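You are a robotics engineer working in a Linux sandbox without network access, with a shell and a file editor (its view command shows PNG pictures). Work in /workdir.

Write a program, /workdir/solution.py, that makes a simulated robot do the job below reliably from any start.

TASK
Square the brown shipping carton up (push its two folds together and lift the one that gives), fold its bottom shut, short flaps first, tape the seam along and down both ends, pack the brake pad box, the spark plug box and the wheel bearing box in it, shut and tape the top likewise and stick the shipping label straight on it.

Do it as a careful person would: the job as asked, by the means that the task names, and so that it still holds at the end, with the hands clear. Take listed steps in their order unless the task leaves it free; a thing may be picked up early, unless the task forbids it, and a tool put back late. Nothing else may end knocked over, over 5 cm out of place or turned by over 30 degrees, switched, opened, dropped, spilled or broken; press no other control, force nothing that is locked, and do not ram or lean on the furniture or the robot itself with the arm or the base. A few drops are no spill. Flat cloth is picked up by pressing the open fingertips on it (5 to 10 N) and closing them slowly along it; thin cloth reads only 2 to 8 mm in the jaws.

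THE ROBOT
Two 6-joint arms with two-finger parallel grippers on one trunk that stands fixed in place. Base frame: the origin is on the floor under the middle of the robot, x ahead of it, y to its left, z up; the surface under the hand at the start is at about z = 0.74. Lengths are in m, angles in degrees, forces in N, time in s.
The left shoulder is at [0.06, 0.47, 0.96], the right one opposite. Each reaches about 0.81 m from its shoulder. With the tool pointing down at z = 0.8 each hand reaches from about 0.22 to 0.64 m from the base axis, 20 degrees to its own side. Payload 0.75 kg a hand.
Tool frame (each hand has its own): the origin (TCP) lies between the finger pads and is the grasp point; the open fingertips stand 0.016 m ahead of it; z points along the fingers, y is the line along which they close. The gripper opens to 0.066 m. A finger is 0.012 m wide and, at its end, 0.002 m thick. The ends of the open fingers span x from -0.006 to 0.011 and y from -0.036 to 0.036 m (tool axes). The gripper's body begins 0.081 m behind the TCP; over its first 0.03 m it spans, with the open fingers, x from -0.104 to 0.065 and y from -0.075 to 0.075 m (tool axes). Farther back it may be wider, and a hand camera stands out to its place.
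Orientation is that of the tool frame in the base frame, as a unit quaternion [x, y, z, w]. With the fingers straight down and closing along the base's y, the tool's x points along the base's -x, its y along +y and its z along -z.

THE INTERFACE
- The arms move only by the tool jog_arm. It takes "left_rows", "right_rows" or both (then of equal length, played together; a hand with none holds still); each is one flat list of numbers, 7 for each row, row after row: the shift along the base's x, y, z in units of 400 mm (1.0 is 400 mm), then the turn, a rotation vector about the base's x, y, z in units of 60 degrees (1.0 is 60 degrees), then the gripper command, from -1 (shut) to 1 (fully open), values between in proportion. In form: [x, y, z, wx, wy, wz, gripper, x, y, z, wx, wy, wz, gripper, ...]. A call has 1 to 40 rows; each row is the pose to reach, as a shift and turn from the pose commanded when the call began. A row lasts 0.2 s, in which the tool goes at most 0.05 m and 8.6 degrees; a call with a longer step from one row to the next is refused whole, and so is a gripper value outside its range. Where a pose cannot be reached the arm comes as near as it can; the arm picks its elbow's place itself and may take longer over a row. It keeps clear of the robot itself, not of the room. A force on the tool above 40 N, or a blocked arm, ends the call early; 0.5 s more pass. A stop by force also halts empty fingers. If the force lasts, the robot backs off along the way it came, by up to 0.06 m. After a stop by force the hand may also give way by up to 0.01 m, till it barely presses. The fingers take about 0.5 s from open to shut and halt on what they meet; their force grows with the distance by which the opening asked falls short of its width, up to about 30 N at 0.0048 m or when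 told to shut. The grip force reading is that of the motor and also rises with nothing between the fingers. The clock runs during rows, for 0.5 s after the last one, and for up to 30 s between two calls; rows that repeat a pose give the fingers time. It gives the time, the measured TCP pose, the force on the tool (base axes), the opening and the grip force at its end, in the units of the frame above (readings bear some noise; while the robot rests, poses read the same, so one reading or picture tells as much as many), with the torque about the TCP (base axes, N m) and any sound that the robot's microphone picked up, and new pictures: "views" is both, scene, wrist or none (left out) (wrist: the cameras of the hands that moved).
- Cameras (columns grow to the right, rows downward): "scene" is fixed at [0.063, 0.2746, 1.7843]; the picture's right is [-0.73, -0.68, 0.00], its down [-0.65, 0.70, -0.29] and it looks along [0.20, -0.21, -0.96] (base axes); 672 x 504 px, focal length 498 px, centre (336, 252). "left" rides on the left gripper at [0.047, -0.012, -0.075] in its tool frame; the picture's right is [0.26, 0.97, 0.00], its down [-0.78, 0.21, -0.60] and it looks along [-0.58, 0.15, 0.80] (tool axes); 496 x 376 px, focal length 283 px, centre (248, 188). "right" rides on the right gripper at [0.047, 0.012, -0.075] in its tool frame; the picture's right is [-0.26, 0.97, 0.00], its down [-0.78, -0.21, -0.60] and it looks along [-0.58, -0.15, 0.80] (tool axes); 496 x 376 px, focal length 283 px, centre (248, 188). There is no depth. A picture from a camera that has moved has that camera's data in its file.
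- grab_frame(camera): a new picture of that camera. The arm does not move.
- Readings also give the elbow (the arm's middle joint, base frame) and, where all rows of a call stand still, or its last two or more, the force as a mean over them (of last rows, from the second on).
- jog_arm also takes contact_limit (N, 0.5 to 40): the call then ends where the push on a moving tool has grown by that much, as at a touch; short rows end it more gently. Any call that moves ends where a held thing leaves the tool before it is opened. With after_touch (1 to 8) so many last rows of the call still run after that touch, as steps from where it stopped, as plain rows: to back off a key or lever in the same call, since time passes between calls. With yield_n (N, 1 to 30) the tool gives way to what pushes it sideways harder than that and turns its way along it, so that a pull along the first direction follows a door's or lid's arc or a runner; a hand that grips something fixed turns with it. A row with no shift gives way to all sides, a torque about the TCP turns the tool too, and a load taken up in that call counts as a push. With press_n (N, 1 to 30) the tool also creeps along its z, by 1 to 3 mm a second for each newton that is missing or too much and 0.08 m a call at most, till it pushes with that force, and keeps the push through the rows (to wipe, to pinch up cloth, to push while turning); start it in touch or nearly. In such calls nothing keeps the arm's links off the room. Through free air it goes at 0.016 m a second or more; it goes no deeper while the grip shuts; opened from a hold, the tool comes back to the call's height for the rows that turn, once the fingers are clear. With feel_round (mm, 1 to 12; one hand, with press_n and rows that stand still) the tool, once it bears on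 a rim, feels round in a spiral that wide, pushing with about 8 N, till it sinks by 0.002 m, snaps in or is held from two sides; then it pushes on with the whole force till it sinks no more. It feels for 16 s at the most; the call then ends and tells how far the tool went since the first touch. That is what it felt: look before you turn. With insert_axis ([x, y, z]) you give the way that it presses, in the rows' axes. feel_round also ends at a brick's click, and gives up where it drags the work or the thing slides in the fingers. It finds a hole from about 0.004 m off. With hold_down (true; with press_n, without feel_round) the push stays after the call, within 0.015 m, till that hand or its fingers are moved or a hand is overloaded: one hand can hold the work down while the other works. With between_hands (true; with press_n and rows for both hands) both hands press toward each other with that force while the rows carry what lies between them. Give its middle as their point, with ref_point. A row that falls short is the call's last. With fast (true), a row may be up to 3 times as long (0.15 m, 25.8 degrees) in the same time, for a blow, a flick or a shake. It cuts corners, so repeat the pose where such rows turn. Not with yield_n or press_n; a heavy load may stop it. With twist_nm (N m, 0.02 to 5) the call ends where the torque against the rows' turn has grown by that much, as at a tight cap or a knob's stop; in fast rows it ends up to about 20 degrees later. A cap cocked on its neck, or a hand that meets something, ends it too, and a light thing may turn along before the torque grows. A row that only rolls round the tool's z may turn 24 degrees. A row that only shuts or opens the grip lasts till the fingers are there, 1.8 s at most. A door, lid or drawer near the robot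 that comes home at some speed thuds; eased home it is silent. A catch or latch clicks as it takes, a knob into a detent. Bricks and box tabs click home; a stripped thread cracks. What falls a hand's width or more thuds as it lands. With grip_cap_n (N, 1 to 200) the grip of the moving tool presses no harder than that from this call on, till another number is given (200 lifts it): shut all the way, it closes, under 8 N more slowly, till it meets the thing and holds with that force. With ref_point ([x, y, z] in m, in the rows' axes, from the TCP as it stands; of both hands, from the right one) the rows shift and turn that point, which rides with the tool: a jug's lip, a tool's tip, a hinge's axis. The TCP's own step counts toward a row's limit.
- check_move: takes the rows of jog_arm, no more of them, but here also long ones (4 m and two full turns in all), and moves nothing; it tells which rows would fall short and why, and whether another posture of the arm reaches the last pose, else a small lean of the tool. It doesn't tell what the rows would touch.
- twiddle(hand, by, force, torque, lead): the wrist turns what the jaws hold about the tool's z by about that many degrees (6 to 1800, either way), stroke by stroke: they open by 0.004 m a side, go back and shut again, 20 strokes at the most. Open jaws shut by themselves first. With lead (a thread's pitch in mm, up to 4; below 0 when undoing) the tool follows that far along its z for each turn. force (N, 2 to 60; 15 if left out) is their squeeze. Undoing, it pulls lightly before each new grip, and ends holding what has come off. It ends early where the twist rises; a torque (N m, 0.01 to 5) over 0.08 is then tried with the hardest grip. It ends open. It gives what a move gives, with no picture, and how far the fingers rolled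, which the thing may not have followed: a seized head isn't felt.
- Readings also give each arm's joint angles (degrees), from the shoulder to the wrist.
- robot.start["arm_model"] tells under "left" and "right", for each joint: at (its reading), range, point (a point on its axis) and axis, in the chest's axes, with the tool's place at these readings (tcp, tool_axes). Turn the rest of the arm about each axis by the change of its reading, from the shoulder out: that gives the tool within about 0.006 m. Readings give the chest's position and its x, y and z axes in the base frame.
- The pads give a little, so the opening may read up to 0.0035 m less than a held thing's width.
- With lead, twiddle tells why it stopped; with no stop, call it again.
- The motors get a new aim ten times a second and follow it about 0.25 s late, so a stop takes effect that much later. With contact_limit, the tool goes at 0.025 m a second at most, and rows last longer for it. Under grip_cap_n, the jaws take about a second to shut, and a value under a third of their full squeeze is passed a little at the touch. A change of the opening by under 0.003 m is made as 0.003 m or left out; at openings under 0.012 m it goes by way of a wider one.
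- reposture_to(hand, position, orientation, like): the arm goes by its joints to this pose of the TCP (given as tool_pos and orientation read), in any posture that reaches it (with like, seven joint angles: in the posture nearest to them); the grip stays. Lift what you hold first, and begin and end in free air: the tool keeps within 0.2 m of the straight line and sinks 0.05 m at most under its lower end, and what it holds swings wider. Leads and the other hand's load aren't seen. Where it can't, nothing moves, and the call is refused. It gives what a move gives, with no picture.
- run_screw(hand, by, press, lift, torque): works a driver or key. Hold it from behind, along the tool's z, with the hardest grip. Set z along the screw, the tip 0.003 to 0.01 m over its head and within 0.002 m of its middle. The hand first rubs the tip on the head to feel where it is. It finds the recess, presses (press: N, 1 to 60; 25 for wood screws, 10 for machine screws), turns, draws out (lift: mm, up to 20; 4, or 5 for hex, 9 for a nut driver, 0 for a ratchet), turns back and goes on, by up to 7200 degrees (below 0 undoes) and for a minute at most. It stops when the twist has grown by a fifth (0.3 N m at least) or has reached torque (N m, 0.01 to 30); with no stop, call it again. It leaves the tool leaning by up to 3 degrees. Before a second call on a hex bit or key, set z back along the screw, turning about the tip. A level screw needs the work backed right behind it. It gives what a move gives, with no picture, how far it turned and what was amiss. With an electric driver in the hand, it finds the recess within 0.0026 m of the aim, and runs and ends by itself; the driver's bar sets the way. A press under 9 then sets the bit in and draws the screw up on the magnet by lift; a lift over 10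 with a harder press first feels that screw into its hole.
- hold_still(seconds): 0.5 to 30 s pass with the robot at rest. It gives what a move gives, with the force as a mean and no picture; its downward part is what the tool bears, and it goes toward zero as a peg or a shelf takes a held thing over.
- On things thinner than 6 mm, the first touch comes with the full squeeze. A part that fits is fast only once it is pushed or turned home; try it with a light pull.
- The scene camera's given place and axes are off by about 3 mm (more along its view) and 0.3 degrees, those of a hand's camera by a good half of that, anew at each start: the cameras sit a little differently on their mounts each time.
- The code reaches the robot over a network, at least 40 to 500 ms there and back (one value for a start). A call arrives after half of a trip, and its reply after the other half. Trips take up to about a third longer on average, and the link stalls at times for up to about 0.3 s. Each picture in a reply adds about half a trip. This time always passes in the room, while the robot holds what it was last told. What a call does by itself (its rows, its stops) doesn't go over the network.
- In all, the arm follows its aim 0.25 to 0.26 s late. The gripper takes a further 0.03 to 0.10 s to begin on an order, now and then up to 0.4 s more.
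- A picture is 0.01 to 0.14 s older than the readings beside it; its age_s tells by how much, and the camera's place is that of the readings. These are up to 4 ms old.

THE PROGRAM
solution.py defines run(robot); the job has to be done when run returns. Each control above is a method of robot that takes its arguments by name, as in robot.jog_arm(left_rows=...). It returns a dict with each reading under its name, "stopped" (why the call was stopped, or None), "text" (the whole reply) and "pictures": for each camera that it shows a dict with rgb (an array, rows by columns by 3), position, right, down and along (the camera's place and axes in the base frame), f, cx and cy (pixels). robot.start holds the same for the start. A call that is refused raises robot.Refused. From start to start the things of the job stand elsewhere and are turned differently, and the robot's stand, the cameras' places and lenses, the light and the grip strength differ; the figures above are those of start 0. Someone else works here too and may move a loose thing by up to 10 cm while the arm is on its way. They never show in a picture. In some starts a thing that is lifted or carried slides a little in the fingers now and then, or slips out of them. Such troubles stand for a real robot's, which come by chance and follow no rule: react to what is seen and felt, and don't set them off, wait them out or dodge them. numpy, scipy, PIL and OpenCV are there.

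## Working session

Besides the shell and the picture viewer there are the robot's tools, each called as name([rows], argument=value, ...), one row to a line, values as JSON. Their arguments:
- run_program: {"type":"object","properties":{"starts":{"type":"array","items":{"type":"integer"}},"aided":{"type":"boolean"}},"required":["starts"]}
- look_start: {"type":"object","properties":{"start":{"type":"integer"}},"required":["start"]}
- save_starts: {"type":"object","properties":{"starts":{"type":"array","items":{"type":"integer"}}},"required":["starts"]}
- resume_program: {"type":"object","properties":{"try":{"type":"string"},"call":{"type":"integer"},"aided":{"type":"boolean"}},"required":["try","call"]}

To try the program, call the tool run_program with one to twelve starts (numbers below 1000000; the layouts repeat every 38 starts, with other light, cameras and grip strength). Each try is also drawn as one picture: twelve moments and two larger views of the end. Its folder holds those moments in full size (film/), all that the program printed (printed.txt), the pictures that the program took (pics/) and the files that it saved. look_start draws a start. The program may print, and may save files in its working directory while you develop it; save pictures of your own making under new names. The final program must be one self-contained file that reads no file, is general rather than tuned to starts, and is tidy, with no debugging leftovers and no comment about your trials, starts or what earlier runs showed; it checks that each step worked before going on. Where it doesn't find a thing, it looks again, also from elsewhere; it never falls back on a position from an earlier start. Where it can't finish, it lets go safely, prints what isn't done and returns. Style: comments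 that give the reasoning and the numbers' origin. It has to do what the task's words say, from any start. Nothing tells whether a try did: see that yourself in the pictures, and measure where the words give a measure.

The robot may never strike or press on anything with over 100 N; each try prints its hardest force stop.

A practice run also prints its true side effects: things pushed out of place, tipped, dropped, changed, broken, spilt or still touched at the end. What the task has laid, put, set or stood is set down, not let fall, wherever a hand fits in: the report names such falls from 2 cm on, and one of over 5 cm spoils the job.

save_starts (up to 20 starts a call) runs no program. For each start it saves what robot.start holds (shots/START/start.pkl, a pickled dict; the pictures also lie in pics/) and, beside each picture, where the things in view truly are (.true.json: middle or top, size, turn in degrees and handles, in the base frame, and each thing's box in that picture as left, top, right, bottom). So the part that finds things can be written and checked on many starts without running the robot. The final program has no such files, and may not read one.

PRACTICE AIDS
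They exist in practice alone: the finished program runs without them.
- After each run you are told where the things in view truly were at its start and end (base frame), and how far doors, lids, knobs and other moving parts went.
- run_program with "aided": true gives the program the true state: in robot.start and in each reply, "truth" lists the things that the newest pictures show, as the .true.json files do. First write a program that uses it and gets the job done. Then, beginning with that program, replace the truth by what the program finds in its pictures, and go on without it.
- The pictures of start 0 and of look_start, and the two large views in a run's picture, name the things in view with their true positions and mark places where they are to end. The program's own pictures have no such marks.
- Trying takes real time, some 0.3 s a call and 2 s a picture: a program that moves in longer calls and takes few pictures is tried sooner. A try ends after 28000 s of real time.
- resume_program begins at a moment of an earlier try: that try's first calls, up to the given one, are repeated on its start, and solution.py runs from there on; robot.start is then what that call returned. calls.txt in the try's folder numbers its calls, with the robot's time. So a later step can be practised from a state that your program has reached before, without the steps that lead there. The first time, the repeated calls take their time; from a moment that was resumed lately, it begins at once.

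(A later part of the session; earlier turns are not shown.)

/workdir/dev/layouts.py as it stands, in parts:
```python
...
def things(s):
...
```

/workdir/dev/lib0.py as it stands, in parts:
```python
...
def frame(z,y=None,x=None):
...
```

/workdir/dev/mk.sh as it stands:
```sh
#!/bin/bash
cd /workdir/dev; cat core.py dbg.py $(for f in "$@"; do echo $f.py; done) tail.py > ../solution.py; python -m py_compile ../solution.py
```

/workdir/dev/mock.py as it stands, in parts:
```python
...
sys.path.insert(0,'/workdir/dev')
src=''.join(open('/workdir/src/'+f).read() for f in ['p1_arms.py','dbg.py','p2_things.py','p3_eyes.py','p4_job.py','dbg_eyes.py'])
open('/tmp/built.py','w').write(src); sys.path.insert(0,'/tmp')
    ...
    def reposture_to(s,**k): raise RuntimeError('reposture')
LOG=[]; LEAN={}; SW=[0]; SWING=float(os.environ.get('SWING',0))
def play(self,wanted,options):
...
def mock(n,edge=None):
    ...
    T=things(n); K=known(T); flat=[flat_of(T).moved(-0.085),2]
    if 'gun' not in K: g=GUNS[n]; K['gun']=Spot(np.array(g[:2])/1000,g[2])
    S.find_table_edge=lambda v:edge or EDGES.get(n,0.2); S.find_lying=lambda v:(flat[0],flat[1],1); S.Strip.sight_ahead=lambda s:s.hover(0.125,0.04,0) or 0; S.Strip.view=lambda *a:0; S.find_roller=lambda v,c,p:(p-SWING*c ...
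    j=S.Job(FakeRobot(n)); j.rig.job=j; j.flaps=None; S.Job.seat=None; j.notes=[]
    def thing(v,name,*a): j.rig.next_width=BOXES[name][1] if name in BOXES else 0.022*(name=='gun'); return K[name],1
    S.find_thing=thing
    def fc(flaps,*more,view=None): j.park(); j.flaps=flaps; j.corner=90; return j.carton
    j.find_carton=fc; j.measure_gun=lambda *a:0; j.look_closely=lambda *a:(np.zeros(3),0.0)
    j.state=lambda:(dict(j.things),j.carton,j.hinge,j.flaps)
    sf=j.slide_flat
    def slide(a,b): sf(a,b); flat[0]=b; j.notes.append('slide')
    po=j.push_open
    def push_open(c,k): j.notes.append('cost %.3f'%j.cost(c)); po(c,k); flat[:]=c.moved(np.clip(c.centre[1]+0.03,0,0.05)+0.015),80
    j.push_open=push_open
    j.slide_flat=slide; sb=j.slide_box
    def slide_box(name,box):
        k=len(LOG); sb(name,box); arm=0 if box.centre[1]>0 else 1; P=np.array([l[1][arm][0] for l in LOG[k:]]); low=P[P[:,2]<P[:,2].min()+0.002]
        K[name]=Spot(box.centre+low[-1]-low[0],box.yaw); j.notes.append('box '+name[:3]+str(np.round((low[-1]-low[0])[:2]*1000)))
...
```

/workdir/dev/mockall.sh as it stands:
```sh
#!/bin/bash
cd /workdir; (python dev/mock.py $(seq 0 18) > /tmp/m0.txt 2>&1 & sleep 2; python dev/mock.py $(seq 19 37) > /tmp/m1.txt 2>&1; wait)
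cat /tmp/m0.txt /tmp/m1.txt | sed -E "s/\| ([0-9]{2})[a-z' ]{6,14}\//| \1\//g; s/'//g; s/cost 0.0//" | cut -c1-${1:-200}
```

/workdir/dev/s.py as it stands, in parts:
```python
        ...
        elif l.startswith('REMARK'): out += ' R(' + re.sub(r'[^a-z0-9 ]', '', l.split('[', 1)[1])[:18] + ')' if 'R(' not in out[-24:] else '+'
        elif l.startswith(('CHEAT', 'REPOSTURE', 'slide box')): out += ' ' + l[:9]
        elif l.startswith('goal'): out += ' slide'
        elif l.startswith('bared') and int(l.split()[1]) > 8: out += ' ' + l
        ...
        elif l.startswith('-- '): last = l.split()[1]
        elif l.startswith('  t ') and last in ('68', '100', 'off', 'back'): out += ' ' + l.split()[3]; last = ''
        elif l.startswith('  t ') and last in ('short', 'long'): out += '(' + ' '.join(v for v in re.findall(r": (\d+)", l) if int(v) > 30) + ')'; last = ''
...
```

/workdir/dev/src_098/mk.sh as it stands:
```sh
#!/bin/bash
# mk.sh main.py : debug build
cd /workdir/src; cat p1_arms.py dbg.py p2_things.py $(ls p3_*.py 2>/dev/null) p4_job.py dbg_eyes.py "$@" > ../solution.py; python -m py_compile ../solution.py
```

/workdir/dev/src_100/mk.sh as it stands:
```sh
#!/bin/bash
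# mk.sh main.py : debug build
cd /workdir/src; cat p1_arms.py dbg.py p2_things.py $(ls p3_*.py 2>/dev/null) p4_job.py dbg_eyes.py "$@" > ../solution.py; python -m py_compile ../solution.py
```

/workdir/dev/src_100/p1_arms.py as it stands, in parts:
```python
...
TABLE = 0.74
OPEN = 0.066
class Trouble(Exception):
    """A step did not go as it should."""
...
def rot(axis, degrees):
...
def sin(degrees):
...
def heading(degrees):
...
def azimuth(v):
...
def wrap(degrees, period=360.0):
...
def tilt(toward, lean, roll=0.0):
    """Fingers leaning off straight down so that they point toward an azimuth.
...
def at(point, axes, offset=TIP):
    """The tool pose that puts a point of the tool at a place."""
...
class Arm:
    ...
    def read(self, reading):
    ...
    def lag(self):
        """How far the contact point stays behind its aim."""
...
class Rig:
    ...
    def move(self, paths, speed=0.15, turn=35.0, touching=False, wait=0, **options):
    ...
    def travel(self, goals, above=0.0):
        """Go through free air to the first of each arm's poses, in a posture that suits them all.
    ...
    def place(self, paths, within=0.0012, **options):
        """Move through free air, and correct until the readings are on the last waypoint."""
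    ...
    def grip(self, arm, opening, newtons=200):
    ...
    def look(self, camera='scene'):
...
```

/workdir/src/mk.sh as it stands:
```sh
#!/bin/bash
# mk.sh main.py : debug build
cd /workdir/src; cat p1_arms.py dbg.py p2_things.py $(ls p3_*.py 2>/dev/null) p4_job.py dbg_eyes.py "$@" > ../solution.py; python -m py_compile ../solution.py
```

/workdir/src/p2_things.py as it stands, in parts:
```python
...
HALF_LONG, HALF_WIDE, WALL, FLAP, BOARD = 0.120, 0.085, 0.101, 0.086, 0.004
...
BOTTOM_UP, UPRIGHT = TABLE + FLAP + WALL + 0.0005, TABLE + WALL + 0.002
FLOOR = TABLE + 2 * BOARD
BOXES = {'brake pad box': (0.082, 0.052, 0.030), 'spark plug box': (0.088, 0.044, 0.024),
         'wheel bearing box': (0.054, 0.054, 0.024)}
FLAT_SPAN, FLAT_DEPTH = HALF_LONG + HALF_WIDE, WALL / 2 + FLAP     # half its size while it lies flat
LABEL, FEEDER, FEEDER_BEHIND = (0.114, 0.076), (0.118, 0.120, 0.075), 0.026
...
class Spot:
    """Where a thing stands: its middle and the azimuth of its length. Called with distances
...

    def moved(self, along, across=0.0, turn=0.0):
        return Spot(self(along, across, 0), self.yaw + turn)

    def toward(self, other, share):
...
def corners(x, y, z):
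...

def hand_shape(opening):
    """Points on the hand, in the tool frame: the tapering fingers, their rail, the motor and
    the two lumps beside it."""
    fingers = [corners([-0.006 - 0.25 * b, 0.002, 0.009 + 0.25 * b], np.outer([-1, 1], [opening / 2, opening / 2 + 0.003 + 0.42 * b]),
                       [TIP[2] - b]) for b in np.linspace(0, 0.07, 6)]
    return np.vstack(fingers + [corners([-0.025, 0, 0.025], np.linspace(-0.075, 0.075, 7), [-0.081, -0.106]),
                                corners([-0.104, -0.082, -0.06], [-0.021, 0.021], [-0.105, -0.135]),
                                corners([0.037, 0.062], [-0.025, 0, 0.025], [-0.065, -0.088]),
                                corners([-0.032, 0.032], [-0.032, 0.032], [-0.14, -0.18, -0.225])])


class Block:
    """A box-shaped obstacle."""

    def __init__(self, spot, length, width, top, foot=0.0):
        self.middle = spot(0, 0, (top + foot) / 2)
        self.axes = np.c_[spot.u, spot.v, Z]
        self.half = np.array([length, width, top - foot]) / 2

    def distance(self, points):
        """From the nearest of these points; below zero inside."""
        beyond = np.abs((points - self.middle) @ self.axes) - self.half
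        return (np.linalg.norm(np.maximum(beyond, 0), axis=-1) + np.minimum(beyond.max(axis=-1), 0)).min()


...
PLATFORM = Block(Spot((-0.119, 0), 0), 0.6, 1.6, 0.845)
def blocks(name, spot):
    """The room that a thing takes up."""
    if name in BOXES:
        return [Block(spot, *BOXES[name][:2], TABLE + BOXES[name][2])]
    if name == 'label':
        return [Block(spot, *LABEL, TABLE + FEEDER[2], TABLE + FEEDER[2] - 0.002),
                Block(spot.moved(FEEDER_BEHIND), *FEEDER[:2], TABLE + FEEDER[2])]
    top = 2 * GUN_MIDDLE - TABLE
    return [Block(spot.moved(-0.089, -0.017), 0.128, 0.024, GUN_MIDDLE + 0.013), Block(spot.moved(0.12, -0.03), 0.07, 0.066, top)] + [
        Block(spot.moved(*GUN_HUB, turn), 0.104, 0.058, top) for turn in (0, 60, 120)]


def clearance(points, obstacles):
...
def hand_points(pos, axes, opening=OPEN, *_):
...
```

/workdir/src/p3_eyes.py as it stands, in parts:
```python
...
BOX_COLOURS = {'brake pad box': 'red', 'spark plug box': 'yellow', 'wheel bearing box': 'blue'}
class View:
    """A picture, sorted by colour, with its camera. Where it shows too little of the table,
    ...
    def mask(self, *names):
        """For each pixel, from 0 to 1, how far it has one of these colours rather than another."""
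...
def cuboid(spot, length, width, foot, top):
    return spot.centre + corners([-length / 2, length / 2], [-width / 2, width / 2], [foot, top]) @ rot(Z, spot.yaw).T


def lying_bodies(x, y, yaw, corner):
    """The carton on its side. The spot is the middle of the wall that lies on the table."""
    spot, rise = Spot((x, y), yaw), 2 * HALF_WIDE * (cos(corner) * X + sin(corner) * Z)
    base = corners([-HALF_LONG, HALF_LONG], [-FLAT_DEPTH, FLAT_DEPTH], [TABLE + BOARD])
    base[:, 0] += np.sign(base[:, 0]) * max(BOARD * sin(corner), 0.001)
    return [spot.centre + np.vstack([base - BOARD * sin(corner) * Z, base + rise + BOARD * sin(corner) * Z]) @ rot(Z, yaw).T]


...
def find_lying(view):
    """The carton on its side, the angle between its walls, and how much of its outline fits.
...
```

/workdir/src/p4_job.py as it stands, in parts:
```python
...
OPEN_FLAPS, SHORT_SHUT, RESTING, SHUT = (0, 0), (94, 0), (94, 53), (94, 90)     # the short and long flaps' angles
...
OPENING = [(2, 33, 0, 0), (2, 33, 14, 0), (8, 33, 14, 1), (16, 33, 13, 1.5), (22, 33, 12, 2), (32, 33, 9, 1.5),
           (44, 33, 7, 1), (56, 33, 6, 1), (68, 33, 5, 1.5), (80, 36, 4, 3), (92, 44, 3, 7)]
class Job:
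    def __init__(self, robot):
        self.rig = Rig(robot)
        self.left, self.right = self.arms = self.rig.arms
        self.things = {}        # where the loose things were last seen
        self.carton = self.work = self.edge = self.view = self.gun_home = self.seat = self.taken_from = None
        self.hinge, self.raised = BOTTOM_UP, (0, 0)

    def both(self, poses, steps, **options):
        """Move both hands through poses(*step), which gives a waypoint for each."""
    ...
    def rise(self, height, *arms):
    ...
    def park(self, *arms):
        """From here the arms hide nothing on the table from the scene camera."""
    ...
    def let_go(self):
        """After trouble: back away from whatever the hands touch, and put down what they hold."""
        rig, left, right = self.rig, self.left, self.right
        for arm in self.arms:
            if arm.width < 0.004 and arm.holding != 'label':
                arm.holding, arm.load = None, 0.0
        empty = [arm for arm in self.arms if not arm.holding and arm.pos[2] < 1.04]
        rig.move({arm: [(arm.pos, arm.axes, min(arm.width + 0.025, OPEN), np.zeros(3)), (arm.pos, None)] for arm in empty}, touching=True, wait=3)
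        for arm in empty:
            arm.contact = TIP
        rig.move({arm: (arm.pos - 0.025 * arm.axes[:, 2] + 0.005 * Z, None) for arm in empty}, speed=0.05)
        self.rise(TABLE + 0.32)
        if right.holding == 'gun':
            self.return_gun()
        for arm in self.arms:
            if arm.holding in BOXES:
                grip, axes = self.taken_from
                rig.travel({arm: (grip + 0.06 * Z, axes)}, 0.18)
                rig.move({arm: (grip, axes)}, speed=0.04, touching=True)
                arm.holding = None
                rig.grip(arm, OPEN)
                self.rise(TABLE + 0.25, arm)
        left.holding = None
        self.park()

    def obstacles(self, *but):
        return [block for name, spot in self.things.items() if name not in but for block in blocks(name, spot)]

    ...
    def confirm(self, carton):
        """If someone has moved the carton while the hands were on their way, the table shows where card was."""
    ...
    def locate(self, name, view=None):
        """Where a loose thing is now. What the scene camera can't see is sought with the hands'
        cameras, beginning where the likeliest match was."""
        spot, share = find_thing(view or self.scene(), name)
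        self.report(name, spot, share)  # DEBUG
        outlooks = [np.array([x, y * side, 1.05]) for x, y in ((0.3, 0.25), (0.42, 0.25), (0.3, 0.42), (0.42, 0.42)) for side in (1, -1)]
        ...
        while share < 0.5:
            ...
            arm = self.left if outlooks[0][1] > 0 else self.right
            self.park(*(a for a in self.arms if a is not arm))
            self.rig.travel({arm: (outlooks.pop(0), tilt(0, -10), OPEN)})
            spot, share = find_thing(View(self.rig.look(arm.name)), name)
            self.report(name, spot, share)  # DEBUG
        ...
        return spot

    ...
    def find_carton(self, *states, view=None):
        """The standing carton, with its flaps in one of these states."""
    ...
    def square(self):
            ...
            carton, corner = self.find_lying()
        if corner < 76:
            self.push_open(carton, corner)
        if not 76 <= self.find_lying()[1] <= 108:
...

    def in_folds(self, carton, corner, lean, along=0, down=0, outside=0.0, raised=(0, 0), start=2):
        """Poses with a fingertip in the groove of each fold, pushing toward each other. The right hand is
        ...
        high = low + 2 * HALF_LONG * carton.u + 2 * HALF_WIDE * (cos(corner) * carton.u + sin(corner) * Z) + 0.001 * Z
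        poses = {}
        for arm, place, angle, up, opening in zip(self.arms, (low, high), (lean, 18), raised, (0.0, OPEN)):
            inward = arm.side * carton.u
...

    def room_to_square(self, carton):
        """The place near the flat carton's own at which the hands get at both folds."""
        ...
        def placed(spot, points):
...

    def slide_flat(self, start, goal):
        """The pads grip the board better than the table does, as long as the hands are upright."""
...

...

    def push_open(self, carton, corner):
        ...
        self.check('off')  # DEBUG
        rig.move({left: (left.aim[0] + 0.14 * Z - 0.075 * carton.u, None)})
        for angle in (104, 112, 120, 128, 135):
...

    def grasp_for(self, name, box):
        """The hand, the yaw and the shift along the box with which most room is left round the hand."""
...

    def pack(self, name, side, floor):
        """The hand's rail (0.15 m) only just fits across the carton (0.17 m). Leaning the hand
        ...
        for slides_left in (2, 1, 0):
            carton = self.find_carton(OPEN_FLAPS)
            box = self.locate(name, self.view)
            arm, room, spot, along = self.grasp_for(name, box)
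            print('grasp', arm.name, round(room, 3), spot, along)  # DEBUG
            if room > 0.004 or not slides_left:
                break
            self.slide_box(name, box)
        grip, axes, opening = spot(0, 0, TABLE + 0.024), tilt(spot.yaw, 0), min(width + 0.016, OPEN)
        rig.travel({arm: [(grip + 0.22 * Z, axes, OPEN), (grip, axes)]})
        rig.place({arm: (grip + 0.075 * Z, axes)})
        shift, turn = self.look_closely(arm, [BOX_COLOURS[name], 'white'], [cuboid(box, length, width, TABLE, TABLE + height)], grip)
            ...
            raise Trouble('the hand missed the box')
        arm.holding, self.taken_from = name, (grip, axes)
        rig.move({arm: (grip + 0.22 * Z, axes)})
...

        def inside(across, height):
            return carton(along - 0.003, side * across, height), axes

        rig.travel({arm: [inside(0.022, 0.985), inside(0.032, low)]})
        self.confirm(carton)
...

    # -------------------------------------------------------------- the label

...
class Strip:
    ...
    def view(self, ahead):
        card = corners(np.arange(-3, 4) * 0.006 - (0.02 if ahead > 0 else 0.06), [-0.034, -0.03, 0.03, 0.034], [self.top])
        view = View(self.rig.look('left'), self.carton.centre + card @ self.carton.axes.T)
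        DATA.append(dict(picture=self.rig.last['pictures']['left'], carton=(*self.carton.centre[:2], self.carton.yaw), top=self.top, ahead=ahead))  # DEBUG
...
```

```bash
cd /workdir; cat > dev/ed.py <<'EOF'
def sub(path, old, new, count=1):
    s = open(path).read(); assert s.count(old) >= 1, (path, old[:60]); assert count != 1 or s.count(old) == 1, ('multi', old[:60])
    open(path, 'w').write(s.replace(old, new))
P1, P2, P3, P4 = ('/workdir/src/' + f for f in ('p1_arms.py', 'p2_things.py', 'p3_eyes.py', 'p4_job.py'))
EOF
python - <<'EOF'
exec(open('/workdir/dev/ed.py').read())
s = open(P4).read()
a = s.index("        rig.travel({arm: [inside(0.022, 0.985), inside(0.032, low)]})"); b = s.index("    # -------------------------------------------------------------- the label")
s = s[:a] + '''        rig.travel({arm: [inside(0.985), inside(low)]})
        self.confirm(carton)
        rig.place({arm: inside(0.97)})
        aside = 0.0
        for level in np.arange(0.895, 0.805, -0.012):
            for tries_left in (2, 1, 0):
                rig.move({arm: inside(level, aside)}, speed=0.05, touching=True)
                if arm.lag()[2] > -0.014:
                    break
                print('BLOCKED', level, arm.lag())  # DEBUG
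                if not tries_left:
                    raise Trouble('the hand does not get into the carton')
                aside += 0.012 if level > 0.84 else -0.012
                rig.move({arm: [(arm.pos + 0.015 * Z, None), (inside(level, aside)[0] + 0.035 * Z, None)]}, speed=0.05)
        rig.move({arm: inside(low - 0.005, aside)}, speed=0.05, touching=True)
        self.check('down', arm.name, name)  # DEBUG
        arm.holding = None
        rig.grip(arm, OPEN)
        rig.move({arm: [inside(level, aside) for level in (0.825, 0.84, 0.865, 0.985)]}, speed=0.08)
        self.check('packed', arm.name, 'box')  # DEBUG
        self.find_carton(OPEN_FLAPS)
        if not self.is_packed(name):
            raise Trouble('the box does not lie in the carton')

    def is_packed(self, name):
        """Whether the box's colour shows inside the carton, where the walls may hide it from the scene camera."""
        def shows(view):
            plan = view.plan(view.mask(BOX_COLOURS[name]), self.carton, np.arange(-0.1, 0.1, 0.002), np.arange(-0.075, 0.075, 0.002), FLOOR + 0.03)
            print('inside', name, round(np.sum(plan > 0.6) * 0.002 ** 2 / np.prod(BOXES[name][:2]), 2))  # DEBUG
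            return np.sum(plan > 0.6) * 0.002 ** 2 > 0.2 * np.prod(BOXES[name][:2])

        shows(self.view)  # DEBUG
        if name not in self.taken_from:
            return False
        if not shows(self.view):
            self.rig.travel({self.left: (self.carton(-0.02, 0, 1.02), tilt(self.carton.yaw, -20), OPEN)})
            if not shows(View(self.rig.look('left'))):
                return False
        del self.things[name]
        return True

''' + s[b:]
open(P4, 'w').write(s)
sub(P4, '''        def inside(across, height):
            return carton(along - 0.003, side * across, height), axes
''', '''        def inside(level, aside=0.0):
            """The rail's low end passes the one flap's edge at 0.88 m, its high end the other's at 0.83 m."""
            across = np.interp(level, [0.8, 0.812, 0.84, 0.865], [0.032, 0.02, 0.02, 0.038])
            return carton(along - 0.003, side * (across + aside), level), axes
''')
sub(P4, "arm.holding, self.taken_from = name, (grip, axes)", "arm.holding, self.taken_from[name] = name, (grip, axes)")
sub(P4, "grip, axes = self.taken_from\n", "grip, axes = self.taken_from[arm.holding]\n")
sub(P4, '''        self.carton = self.work = self.edge = self.view = self.gun_home = self.seat = self.taken_from = None
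''', '''        self.taken_from = {}    # the poses in which boxes were picked up
        self.carton = self.work = self.edge = self.view = self.gun_home = self.seat = None
''')
sub(P4, '''            carton = self.find_carton(OPEN_FLAPS)
            box = self.locate(name, self.view)
''', '''            carton = self.find_carton(OPEN_FLAPS)
            if self.is_packed(name):
                return
            box = self.locate(name, self.view)
''')
sub(P4, "        rig.travel({arm: [(grip + 0.22 * Z, axes, OPEN), (grip, axes)]})\n", "        self.park(*(a for a in self.arms if a is not arm))\n        rig.travel({arm: [(grip + 0.22 * Z, axes, OPEN), (grip, axes)]})\n")
sub('/workdir/dev/mock.py', "    j.state=lambda:", "    j.is_packed=lambda n:n in j.taken_from and bool(j.things.pop(n))\n    j.state=lambda:")
EOF
time LAST=2 dev/mockall.sh 220
```

```text
0 | 144 | [slide, 16] | r:3@1.04 00r:1@0.88 | 00/289 R near 0.005 gun@189
1 | 135 | [slide, 04] |  | 00/256 L near 0.003 brake@190
2 | 139 | [slide, 15] | 00r:10@0.88 | 00/276 L near -0.002 label@206 | 00/276 R near 0.002 wheel@165
3 | 137 | [slide, 22] | 00r:10@0.88 | 00/269 L near 0.004 spark@200 | 00/269 R near 0.003 wheel@157
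4 | 112 | [09] |  | 00/171 L near 0.000 label@107
5 | 136 | [slide, 08] |  | 00/265 L near -0.000 brake@200
6 | 142 | [slide, 06] | 00r:8@0.88 | 00/279 L near 0.004 brake@167
7 | 134 | [slide, 00] |  | 00/257 L near 0.004 brake@150
8 | 137 | [slide, 02] |  | 00/266 L near -0.000 label@151
9 | 142 | [slide, 03] | 00r:4@0.88 | 00/280 L near 0.004 brake@168
10 | 136 | [slide, 02] |  | 00/263 L near 0.004 label@198
11 | 136 | [slide, 00] | 
12 | 139 | [slide, 02] | 00r:7@0.88 | 00/276 L near -0.000 label@159
13 | 140 | [slide, 14] | 00r:16@0.88 | 00/287 L near 0.005 spark@218
14 | 135 | [slide, 00] | 
15 | 137 | [slide, 09] | r:4@1.04 | 00/270 L near -0.003 brake@205 | 00/270 R near 0.004 gun@161
16 | 138 | [slide, 02] | 
17 | 161 | [slide, slide, 09] | 
18 | 135 | [slide, 05] |  | 00/259 L near 0.003 spark@193
19 | 135 | [slide, 19] |  | 00/261 L near -0.015 spark@152
20 | 139 | [slide, 03] | 00l:10@0.88
21 | 135 | [slide, 02] |  | 00/259 L near 0.004 label@191
22 | 138 | [slide, 00] | 00r:3@0.88
23 | 138 | [slide, 03] | 00r:11@0.88
24 | 142 | [slide, 02] | 00l:4@0.89
25 | 114 | [17] |  | 00/173 L near -0.011 spark@106
26 | 136 | [slide, 00] | 
27 | 134 | [slide, 00] | 
28 | 136 | [slide, 00] | 
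29 | 135 | [slide, 00] |  | 00/261 L near 0.004 brake@153
30 | 137 | [slide, 00] | 00r:3@0.88 | 00/260 L near 0.004 brake@150
31 | 159 | [slide, slide, 11] |  | 00/355 L near 0.001 brake@288 | 00/355 R near 0.004 gun@247
32 | 136 | [slide, 00] |  | 00/261 R near 0.005 wheel@152
33 | 139 | [slide, 14] | 00r:17@0.88 | 00/282 R near 0.005 gun@176
34 | 114 | [00] | 
35 | 113 | [24] |  | 00/175 L near -0.017 brake@109 | 00/175 R near 0.002 wheel@68
36 | 137 | [slide, 04] | 00r:2@0.88 | 00/264 L near 0.000 label@147
37 | 138 | [slide, 00] | 00r:3@0.88
real	1m27.172s
user	2m47.766s
sys	0m0.410s
```

```bash
cd /workdir; python - <<'EOF'
exec(open('/workdir/dev/ed.py').read())
sub(P2, '''    """A box-shaped obstacle."""

    def __init__(self, spot, length, width, top, foot=0.0):
        self.middle = spot(0, 0, (top + foot) / 2)
        self.axes = np.c_[spot.u, spot.v, Z]
        self.half = np.array([length, width, top - foot]) / 2
''', '''    """A box-shaped obstacle that reaches down to the floor."""

    def __init__(self, spot, length, width, top):
        self.middle, self.axes, self.half = spot(0, 0, top / 2), spot.axes, np.array([length, width, top]) / 2
''')
sub(P2, '''        return [Block(spot, *LABEL, TABLE + FEEDER[2], TABLE + FEEDER[2] - 0.002),
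                Block(spot.moved(FEEDER_BEHIND), *FEEDER[:2], TABLE + FEEDER[2])]''', '''        return [Block(spot, *LABEL, TABLE + FEEDER[2]), Block(spot.moved(FEEDER_BEHIND), *FEEDER[:2], TABLE + FEEDER[2])]''')
sub(P4, '''        poses = {}
        for arm, place, angle, up, opening in zip(''', '''        low = low + 0.002 * (lean - OPENING[0][1]) * Z      # as it leans, it climbs the wall to keep its rail over the boxes
        poses = {}
        for arm, place, angle, up, opening in zip(''')
sub(P4, "rig.move({left: (left.aim[0] + 0.14 * Z - 0.075 * carton.u, None)})", "rig.move({left: [(left.aim[0] + 0.04 * Z, None), (left.aim[0] + 0.12 * Z - 0.075 * carton.u, None)]})")
EOF
LAST=1 dev/mockall.sh 220 | grep -v "near 0.00[45] [a-z]*@[0-9]*$" | grep "near\|slide, slide"
```

```text
2 | 103 | [slide, 06] | 00r:10@0.88 | 00/276 R near 0.002 wheel@165
4 | 101 | [slide, 02] |  | 00/267 L near 0.003 spark@160
12 | 103 | [slide, 01] |  | 00/276 L near 0.003 spark@166
13 | 105 | [slide, 13] | 00r:19@0.88 | 00/287 L near 0.003 spark@174
17 | 125 | [slide, slide, 05] | 
35 | 78 | [17] |  | 00/175 L near -0.004 brake@67 | 00/175 R near 0.002 wheel@68
```

```bash
cd /workdir; python - <<'EOF'
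exec(open('/workdir/dev/ed.py').read())
s = open(P4).read()
a = s.index("    def room_to_square(self, carton):"); b = s.index("    def slide_flat(self")
s = s[:a] + '''    def hands_at_folds(self, y):
        """The hands' low points while they open a carton that lies so far to the left, in its frame."""
        spot = Spot((0, y), 0)
        poses = [self.in_folds(spot, *OPENING[0], outside=0.02)] + [self.in_folds(spot, *step) for step in OPENING]
        points = np.vstack([hand_points(*pose) for both in poses for pose in both.values()]) - spot.centre
        return points[points[:, 2] < TABLE + 0.09]

    def room_to_square(self, carton):
        """The place near the flat carton's own at which the hands get at both folds."""
        obstacles, hands = self.obstacles(), functools.cache(self.hands_at_folds)
        farthest = max(0.56, carton.placed(FLAT_RIM)[:, 0].max())       # the leaflet's stand is beyond

        def cost(spot):
            rim = spot.placed(FLAT_RIM)
            short = (max(0, 0.012 - clearance(spot.placed(hands(spot.centre[1])), obstacles))
                     + max(0, 0.010 - clearance(np.vstack([rim, carton.toward(spot, 0.5).placed(FLAT_RIM)]), obstacles))
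                     + max(0, rim[:, 0].max() - farthest) + max(0, self.edge - 0.02 - rim[:, 0].min()))
            awkward = max(0, 0.35 - spot.centre[0]) + max(0, abs(spot.centre[1] - 0.04) - 0.07)       # for the arms
            moved = np.linalg.norm(spot.centre - carton.centre) + 0.002 * abs(spot.yaw - carton.yaw)
            return short + 0.3 * awkward + 0.03 * moved + 0.003 * (moved > 0) + 0.0005 * max(0, abs(spot.yaw + 90) - 10)

        self.cost = cost  # DEBUG
        return min([carton] + [Spot(carton.centre + [dx, dy, 0], yaw) for dx in np.arange(-5, 4) * 0.025
                               for dy in np.arange(-7, 8) * 0.012 for yaw in [carton.yaw, *range(-104, -75, 7)]], key=cost)

    def clear_folds(self, carton):
        """Move boxes off that are still in the hands' way. Tells whether there were any."""
        needed = carton.placed(self.hands_at_folds(carton.centre[1]))
        near = [name for name in BOXES if clearance(needed, blocks(name, self.things[name])) < 0.009]
        for name in near:
            self.slide_box(name, Block(carton.moved(HALF_WIDE), 2 * FLAT_SPAN, 2 * FLAT_DEPTH, TABLE + 0.02),
                           lambda spot: clearance(needed, blocks(name, spot)))
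            self.locate(name)
        return bool(near)

''' + s[b:]
a = s.index("    def grasp_for(self"); b = s.index("    def pack(self")
s = s[:a] + '''    def grasp_for(self, name, box, carton):
        """The most room that can be left round the hand, and the grip's spot and shift along the box for that."""
        length, width, _ = BOXES[name]
        arm, obstacles, choices = self.nearer_arm(box), self.obstacles(name) + [PLATFORM, carton], []
        for turn in range(0, 360, 90 if length == width else 180):
            for shift in (0, -0.012, 0.012):
                spot = box.moved(0, 0, turn).moved(shift)
                poses = [(spot(0, 0, TABLE + height), tilt(spot.yaw, 0), min(width + 0.016, OPEN)) for height in (0.024, 0.05, 0.08, 0.14)]
                room = clearance(np.vstack([hand_points(*pose) for pose in poses]), obstacles)
                twist = abs(wrap(spot.yaw - azimuth(box.centre - arm.shoulder)))
                choices.append((min(room, 0.012) - 0.2 * abs(shift) - twist * 1e-5 - (twist > 160), room, spot, shift))
        return max(choices, key=lambda c: c[0])[1:]

    def slide_box(self, name, carton, room_at):
        """Draw a box to where it has or leaves more room, with the fingertips on its top."""
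        rig, box, (length, width, height) = self.rig, self.things[name], BOXES[name]
        arm, obstacles = self.nearer_arm(box), self.obstacles(name) + [PLATFORM, carton]

        def on_top(spot, above=0.0, newtons=0):
            return (*at(spot(0, 0, TABLE + height + above), tilt(spot.yaw, 0)), 0.0, -newtons * Z)

        def room(spot):
            return min(clearance(hand_points(*on_top(spot)), obstacles), 0.015) - 1e-5 * abs(wrap(spot.yaw - azimuth(box.centre - arm.shoulder)))

        def merit(shift):
            path = np.vstack([cuboid(Spot(box.centre + f * shift, box.yaw), length, width, TABLE, TABLE) for f in (0.3, 0.6, 1)])
            return (min(room_at(Spot(box.centre + shift, box.yaw)), 0.02) + 2 * min(clearance(path, obstacles), 0.005)
                    + min(path[:, 0].min() - self.edge, 0) - 0.05 * np.linalg.norm(shift))

        press = max((box.moved(along, 0, turn) for along in (0, -0.2 * length, 0.2 * length) for turn in range(0, 360, 45)), key=room)
        shift = max((distance * heading(a) for distance in (0.025, 0.05) for a in range(0, 360, 30)), key=merit)
        goal = Spot(press.centre + shift, press.yaw)
        print('slide box', box, press, np.round(shift, 3), room(press), merit(shift))  # DEBUG
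        rig.travel({arm: on_top(press, 0.2)})
        rig.place({arm: on_top(press, 0.02)})
        rig.move({arm: [on_top(press), on_top(press, 0, 4), on_top(goal, 0, 4), on_top(goal), on_top(goal, 0.02)]}, speed=0.03, touching=True)
        self.rise(1.0, arm)

''' + s[b:]
open(P4, 'w').write(s)
sub(P4, '''            arm, room, spot, along = self.grasp_for(name, box)
''', '''            arm, walls = self.nearer_arm(box), Block(carton, 2 * HALF_LONG + 0.01, 2 * HALF_WIDE + 0.01, UPRIGHT + FLAP)
            room, spot, along = self.grasp_for(name, box, walls)
''')
sub(P4, "            self.slide_box(name, box)\n", "            self.slide_box(name, walls, lambda place: self.grasp_for(name, place, walls)[0])\n")
sub(P4, '''    def obstacles(self, *but):''', '''    def nearer_arm(self, spot):
        return self.left if spot.centre[1] > 0 else self.right

    def obstacles(self, *but):''')
sub(P4, '''        if corner < 76:
            self.push_open''', '''        if corner < 15 and self.clear_folds(carton):
            carton, corner = self.find_lying()
        if corner < 76:
            self.push_open''')
sub(P2, '''    def moved(self, along''', '''    def placed(self, points):
        return self.centre + points @ self.axes.T

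    def moved(self, along''')
sub(P2, '''def hand_shape(opening):''', '''# Points round the flat carton, from the middle of the long wall that lies on the table.
FLAT_RIM = np.vstack([corners(np.linspace(-1, 1, 21), [-1, 1], [0]), corners([-1, 1], np.linspace(-1, 1, 15), [0])]
                     ) * [FLAT_SPAN, FLAT_DEPTH, 0] + [HALF_WIDE, 0, TABLE + 0.005]


def hand_shape(opening):''')
sub(P3, "return spot.centre + corners([-length / 2, length / 2], [-width / 2, width / 2], [foot, top]) @ rot(Z, spot.yaw).T", "return spot.placed(corners([-length / 2, length / 2], [-width / 2, width / 2], [foot, top]))")
sub(P3, "return [spot.centre + np.vstack([base - BOARD * sin(corner) * Z, base + rise + BOARD * sin(corner) * Z]) @ rot(Z, yaw).T]", "return [spot.placed(np.vstack([base - BOARD * sin(corner) * Z, base + rise + BOARD * sin(corner) * Z]))]")
sub(P4, "self.carton.centre + card @ self.carton.axes.T", "self.carton.placed(card)")
M = '/workdir/dev/mock.py'
sub(M, "def slide_box(name,box):\n        k=len(LOG); sb(name,box);", "def slide_box(name,*a):\n        box=K[name]; k=len(LOG); sb(name,*a);")
EOF
dev/mockall.sh 400 | sed -E 's/\| 00\/[0-9]+ L near 0.00[345] (brake|spark)@[0-9]+//' | cut -c1-230
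```

```text
0 | 396 | [slide, 14, "EXC 5 IndexError(list index out of range)"] | r:3@1.04 02r:9@1.06 03r:9@1.06 05r:12@1.24 05l:6@1.03 
1 | 391 | [slide, 02, "EXC 5 IndexError(list index out of range)"] | 02r:9@1.06 03r:9@1.06 05r:12@1.24 05l:6@1.03  | 05/515 R plat 0.024@86
2 | 413 | [slide, box whe[-25.   0.], 06, "EXC 5 IndexError(list index out of range)"] | 00r:10@0.88 02r:9@1.06 03r:9@1.06 05r:12@1.24 05l:6@1.03 | 00/343 R near -0.000 wheel@155
3 | 394 | [slide, 20, "EXC 5 IndexError(list index out of range)"] | 02r:9@1.06 03r:9@1.06 05r:12@1.24 05l:6@1.03
4 | 391 | [slide, 02, "EXC 5 IndexError(list index out of range)"] | 02r:9@1.06 03r:9@1.06 05r:12@1.24 05l:6@1.03 
5 | 392 | [slide, 04, "EXC 5 IndexError(list index out of range)"] | 02r:9@1.06 03r:9@1.06 05r:12@1.24 05l:6@1.03  | 00/260 R near 0.004 gun@153
6 | 395 | [slide, 06, "EXC 5 IndexError(list index out of range)"] | 00r:8@0.88 02r:9@1.06 03r:9@1.06 05r:12@1.24 05l:6@1.03 
7 | 388 | [slide, 00, "EXC 5 IndexError(list index out of range)"] | 02r:9@1.06 03r:9@1.06 05r:12@1.24 05l:6@1.03 
8 | 389 | [slide, 00, "EXC 5 IndexError(list index out of range)"] | 02r:9@1.06 03r:9@1.06 05r:12@1.24 05l:6@1.03 
9 | 395 | [slide, 03, "EXC 5 IndexError(list index out of range)"] | 00r:4@0.88 02r:9@1.06 03r:9@1.06 05r:12@1.24 05l:6@1.03 
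10 | 394 | [slide, 01, "EXC 5 IndexError(list index out of range)"] | 02r:9@1.06 03r:9@1.06 05r:12@1.24 05l:6@1.03 | 05/520 R plat 0.026@88
11 | 389 | [slide, 00, "EXC 5 IndexError(list index out of range)"] | 00r:9@0.88 02r:9@1.06 03r:9@1.06 05r:12@1.24 05l:6@1.03
12 | 391 | [slide, 01, "EXC 5 IndexError(list index out of range)"] | 02r:9@1.06 03r:9@1.06 05r:12@1.24 05l:6@1.03 
13 | 392 | [slide, 13, "EXC 5 IndexError(list index out of range)"] | 00r:19@0.88 02r:9@1.06 03r:9@1.06 05r:12@1.24 05l:6@1.03 
14 | 391 | [slide, 00, "EXC 5 IndexError(list index out of range)"] | 02r:9@1.06 03r:9@1.06 05r:12@1.24 05l:6@1.03
15 | 408 | [slide, box bra[-50.   0.], 09, "EXC 5 IndexError(list index out of range)"] | r:4@1.04 02r:9@1.06 03r:9@1.06 05r:12@1.24 05l:6@1.03 | 00/333 L near -0.000 brake@150 | 00/333 R near 0.004 gun@224 | 05/506 R plat 0.027@8
16 | 391 | [slide, 02, "EXC 5 IndexError(list index out of range)"] | 02r:9@1.06 03r:9@1.06 05r:12@1.24 05l:6@1.03
17 | 412 | [slide, slide, 05, "EXC 5 IndexError(list index out of range)"] | 02r:9@1.06 03r:9@1.06 05r:12@1.24 05l:6@1.03
18 | 390 | [slide, 05, "EXC 5 IndexError(list index out of range)"] | 02r:9@1.06 03r:9@1.06 05r:12@1.24 05l:6@1.03 | 05/508 R plat 0.024@86
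19 | 391 | [slide, 13, "EXC 5 IndexError(list index out of range)"] | 01r:2@1.00 02r:18@1.06 03r:13@1.02 05r:20@1.24 05l:10@1.00  | 00/263 R near 0.004 wheel@155
20 | 365 | [02, "EXC 5 IndexError(list index out of range)"] | 02r:9@1.06 03r:9@1.06 05r:12@1.24 05l:6@1.03 
21 | 390 | [slide, 02, "EXC 5 IndexError(list index out of range)"] | 02r:9@1.06 03r:9@1.06 05r:12@1.24 05l:6@1.03 | 05/508 R plat 0.024@86
22 | 390 | [slide, 00, "EXC 5 IndexError(list index out of range)"] | 00r:3@0.88 02r:9@1.06 03r:9@1.06 05r:12@1.24 05l:6@1.03 
23 | 391 | [slide, 03, "EXC 5 IndexError(list index out of range)"] | 00r:11@0.88 02r:9@1.06 03r:9@1.06 05r:12@1.24 05l:6@1.03
24 | 400 | [slide, 02, "EXC 5 IndexError(list index out of range)"] | 00l:4@0.89 02r:9@1.06 03r:9@1.06 05r:12@1.24 05l:6@1.03
25 | 387 | [slide, 00, "EXC 5 IndexError(list index out of range)"] | 02r:9@1.06 03r:9@1.06 05r:12@1.24 05l:6@1.03
26 | 389 | [slide, 00, "EXC 5 IndexError(list index out of range)"] | 02r:9@1.06 03r:9@1.06 05r:12@1.24 05l:6@1.03
27 | 390 | [slide, 00, "EXC 5 IndexError(list index out of range)"] | 02r:9@1.06 03r:9@1.06 05r:12@1.24 05l:6@1.03
28 | 389 | [slide, 00, "EXC 5 IndexError(list index out of range)"] | 02r:9@1.06 03r:9@1.06 05r:12@1.24 05l:6@1.03
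29 | 390 | [slide, 00, "EXC 5 IndexError(list index out of range)"] | 02r:9@1.06 03r:9@1.06 05r:12@1.24 05l:6@1.03 
30 | 391 | [slide, 00, "EXC 5 IndexError(list index out of range)"] | 02r:9@1.06 03r:9@1.06 05r:12@1.24 05l:6@1.03 
31 | 408 | [slide, slide, 05, "EXC 5 IndexError(list index out of range)"] | 02r:9@1.06 03r:9@1.06 05r:12@1.24 05l:6@1.03  | 00/344 R near 0.005 gun@236
32 | 393 | [slide, 00, "EXC 5 IndexError(list index out of range)"] | 02r:9@1.06 03r:9@1.06 05r:12@1.24 05l:6@1.03 | 00/261 R near 0.005 wheel@152
33 | 391 | [slide, 11, "EXC 5 IndexError(list index out of range)"] | 00r:13@0.88 02r:9@1.06 03r:9@1.06 05r:12@1.24 05l:6@1.03
34 | 366 | [00, "EXC 5 IndexError(list index out of range)"] | 02r:9@1.06 03r:9@1.06 05r:12@1.24 05l:6@1.03
35 | 401 | [box bra[50.  0.], box whe[-25.  -0.], 17, "EXC 5 IndexError(list index out of range)"] | 02r:9@1.06 03r:9@1.06 05r:12@1.24 05l:6@1.03 | 00/310 L near -0.000 brake@62 | 00/310 R near -0.000 wheel@135
36 | 404 | [slide, box bra[-22.  13.], 06, "EXC 5 IndexError(list index out of range)"] | 00r:3@0.88 02r:9@1.06 03r:9@1.06 05r:12@1.24 05l:6@1.03 | 00/319 L near -0.000 brake@140 | 00/319 R near 0.005 gun@213
37 | 390 | [slide, 00, "EXC 5 IndexError(list index out of range)"] | 00r:3@0.88 02r:9@1.06 03r:9@1.06 05r:12@1.24 05l:6@1.03 
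```

```bash
cd /workdir; sed -i 's/^LOG=\[\]; LEAN/S.DATA.append({}); LOG=[]; LEAN/' dev/mock.py; python dev/mock.py 2 | cut -c1-400; echo 'run = guarded(run)' > /tmp/full.py; cp /tmp/full.py dev/full.py; src/mk.sh /tmp/full.py; sed -i "s/last in ('68', '100', 'off', 'back')/last in ('22', '68', '92', 'off', 'back')/; s/l.startswith(('CHEAT', 'REPOSTURE', 'slide box'))/l.startswith(('CHEAT', 'REPOSTURE', 'slide box', 'BLOCKED'))/" dev/s.py; python - <<'EOF'
exec(open('/workdir/dev/ed.py').read())
sub('/workdir/dev/s.py', "        elif l.startswith('goal')", "        elif l.startswith('arc') and abs(int(l.split()[1])) > 4: out += ' ' + l\n        elif l.startswith('inside') and float(l.split()[-1]) > 0.02: out += ' in' + l.split()[-1]\n        elif l.startswith('goal')")
EOF
```

```text
2 | 1036 | ['slide', 'box whe[-25.   0.]', 'cost 0.006'] | 00r:10@0.88 02r:9@1.06 03r:9@1.06 05r:12@1.24 05l:6@1.03 09l:4@0.98 | 00he carton up/343 R near -0.000 wheel@155 | 06 carton over/328 R plat 0.029@268 | 13tape the top/678 R GUN 0.010@396 | 14the label on/294 R carton -0.006@178
```

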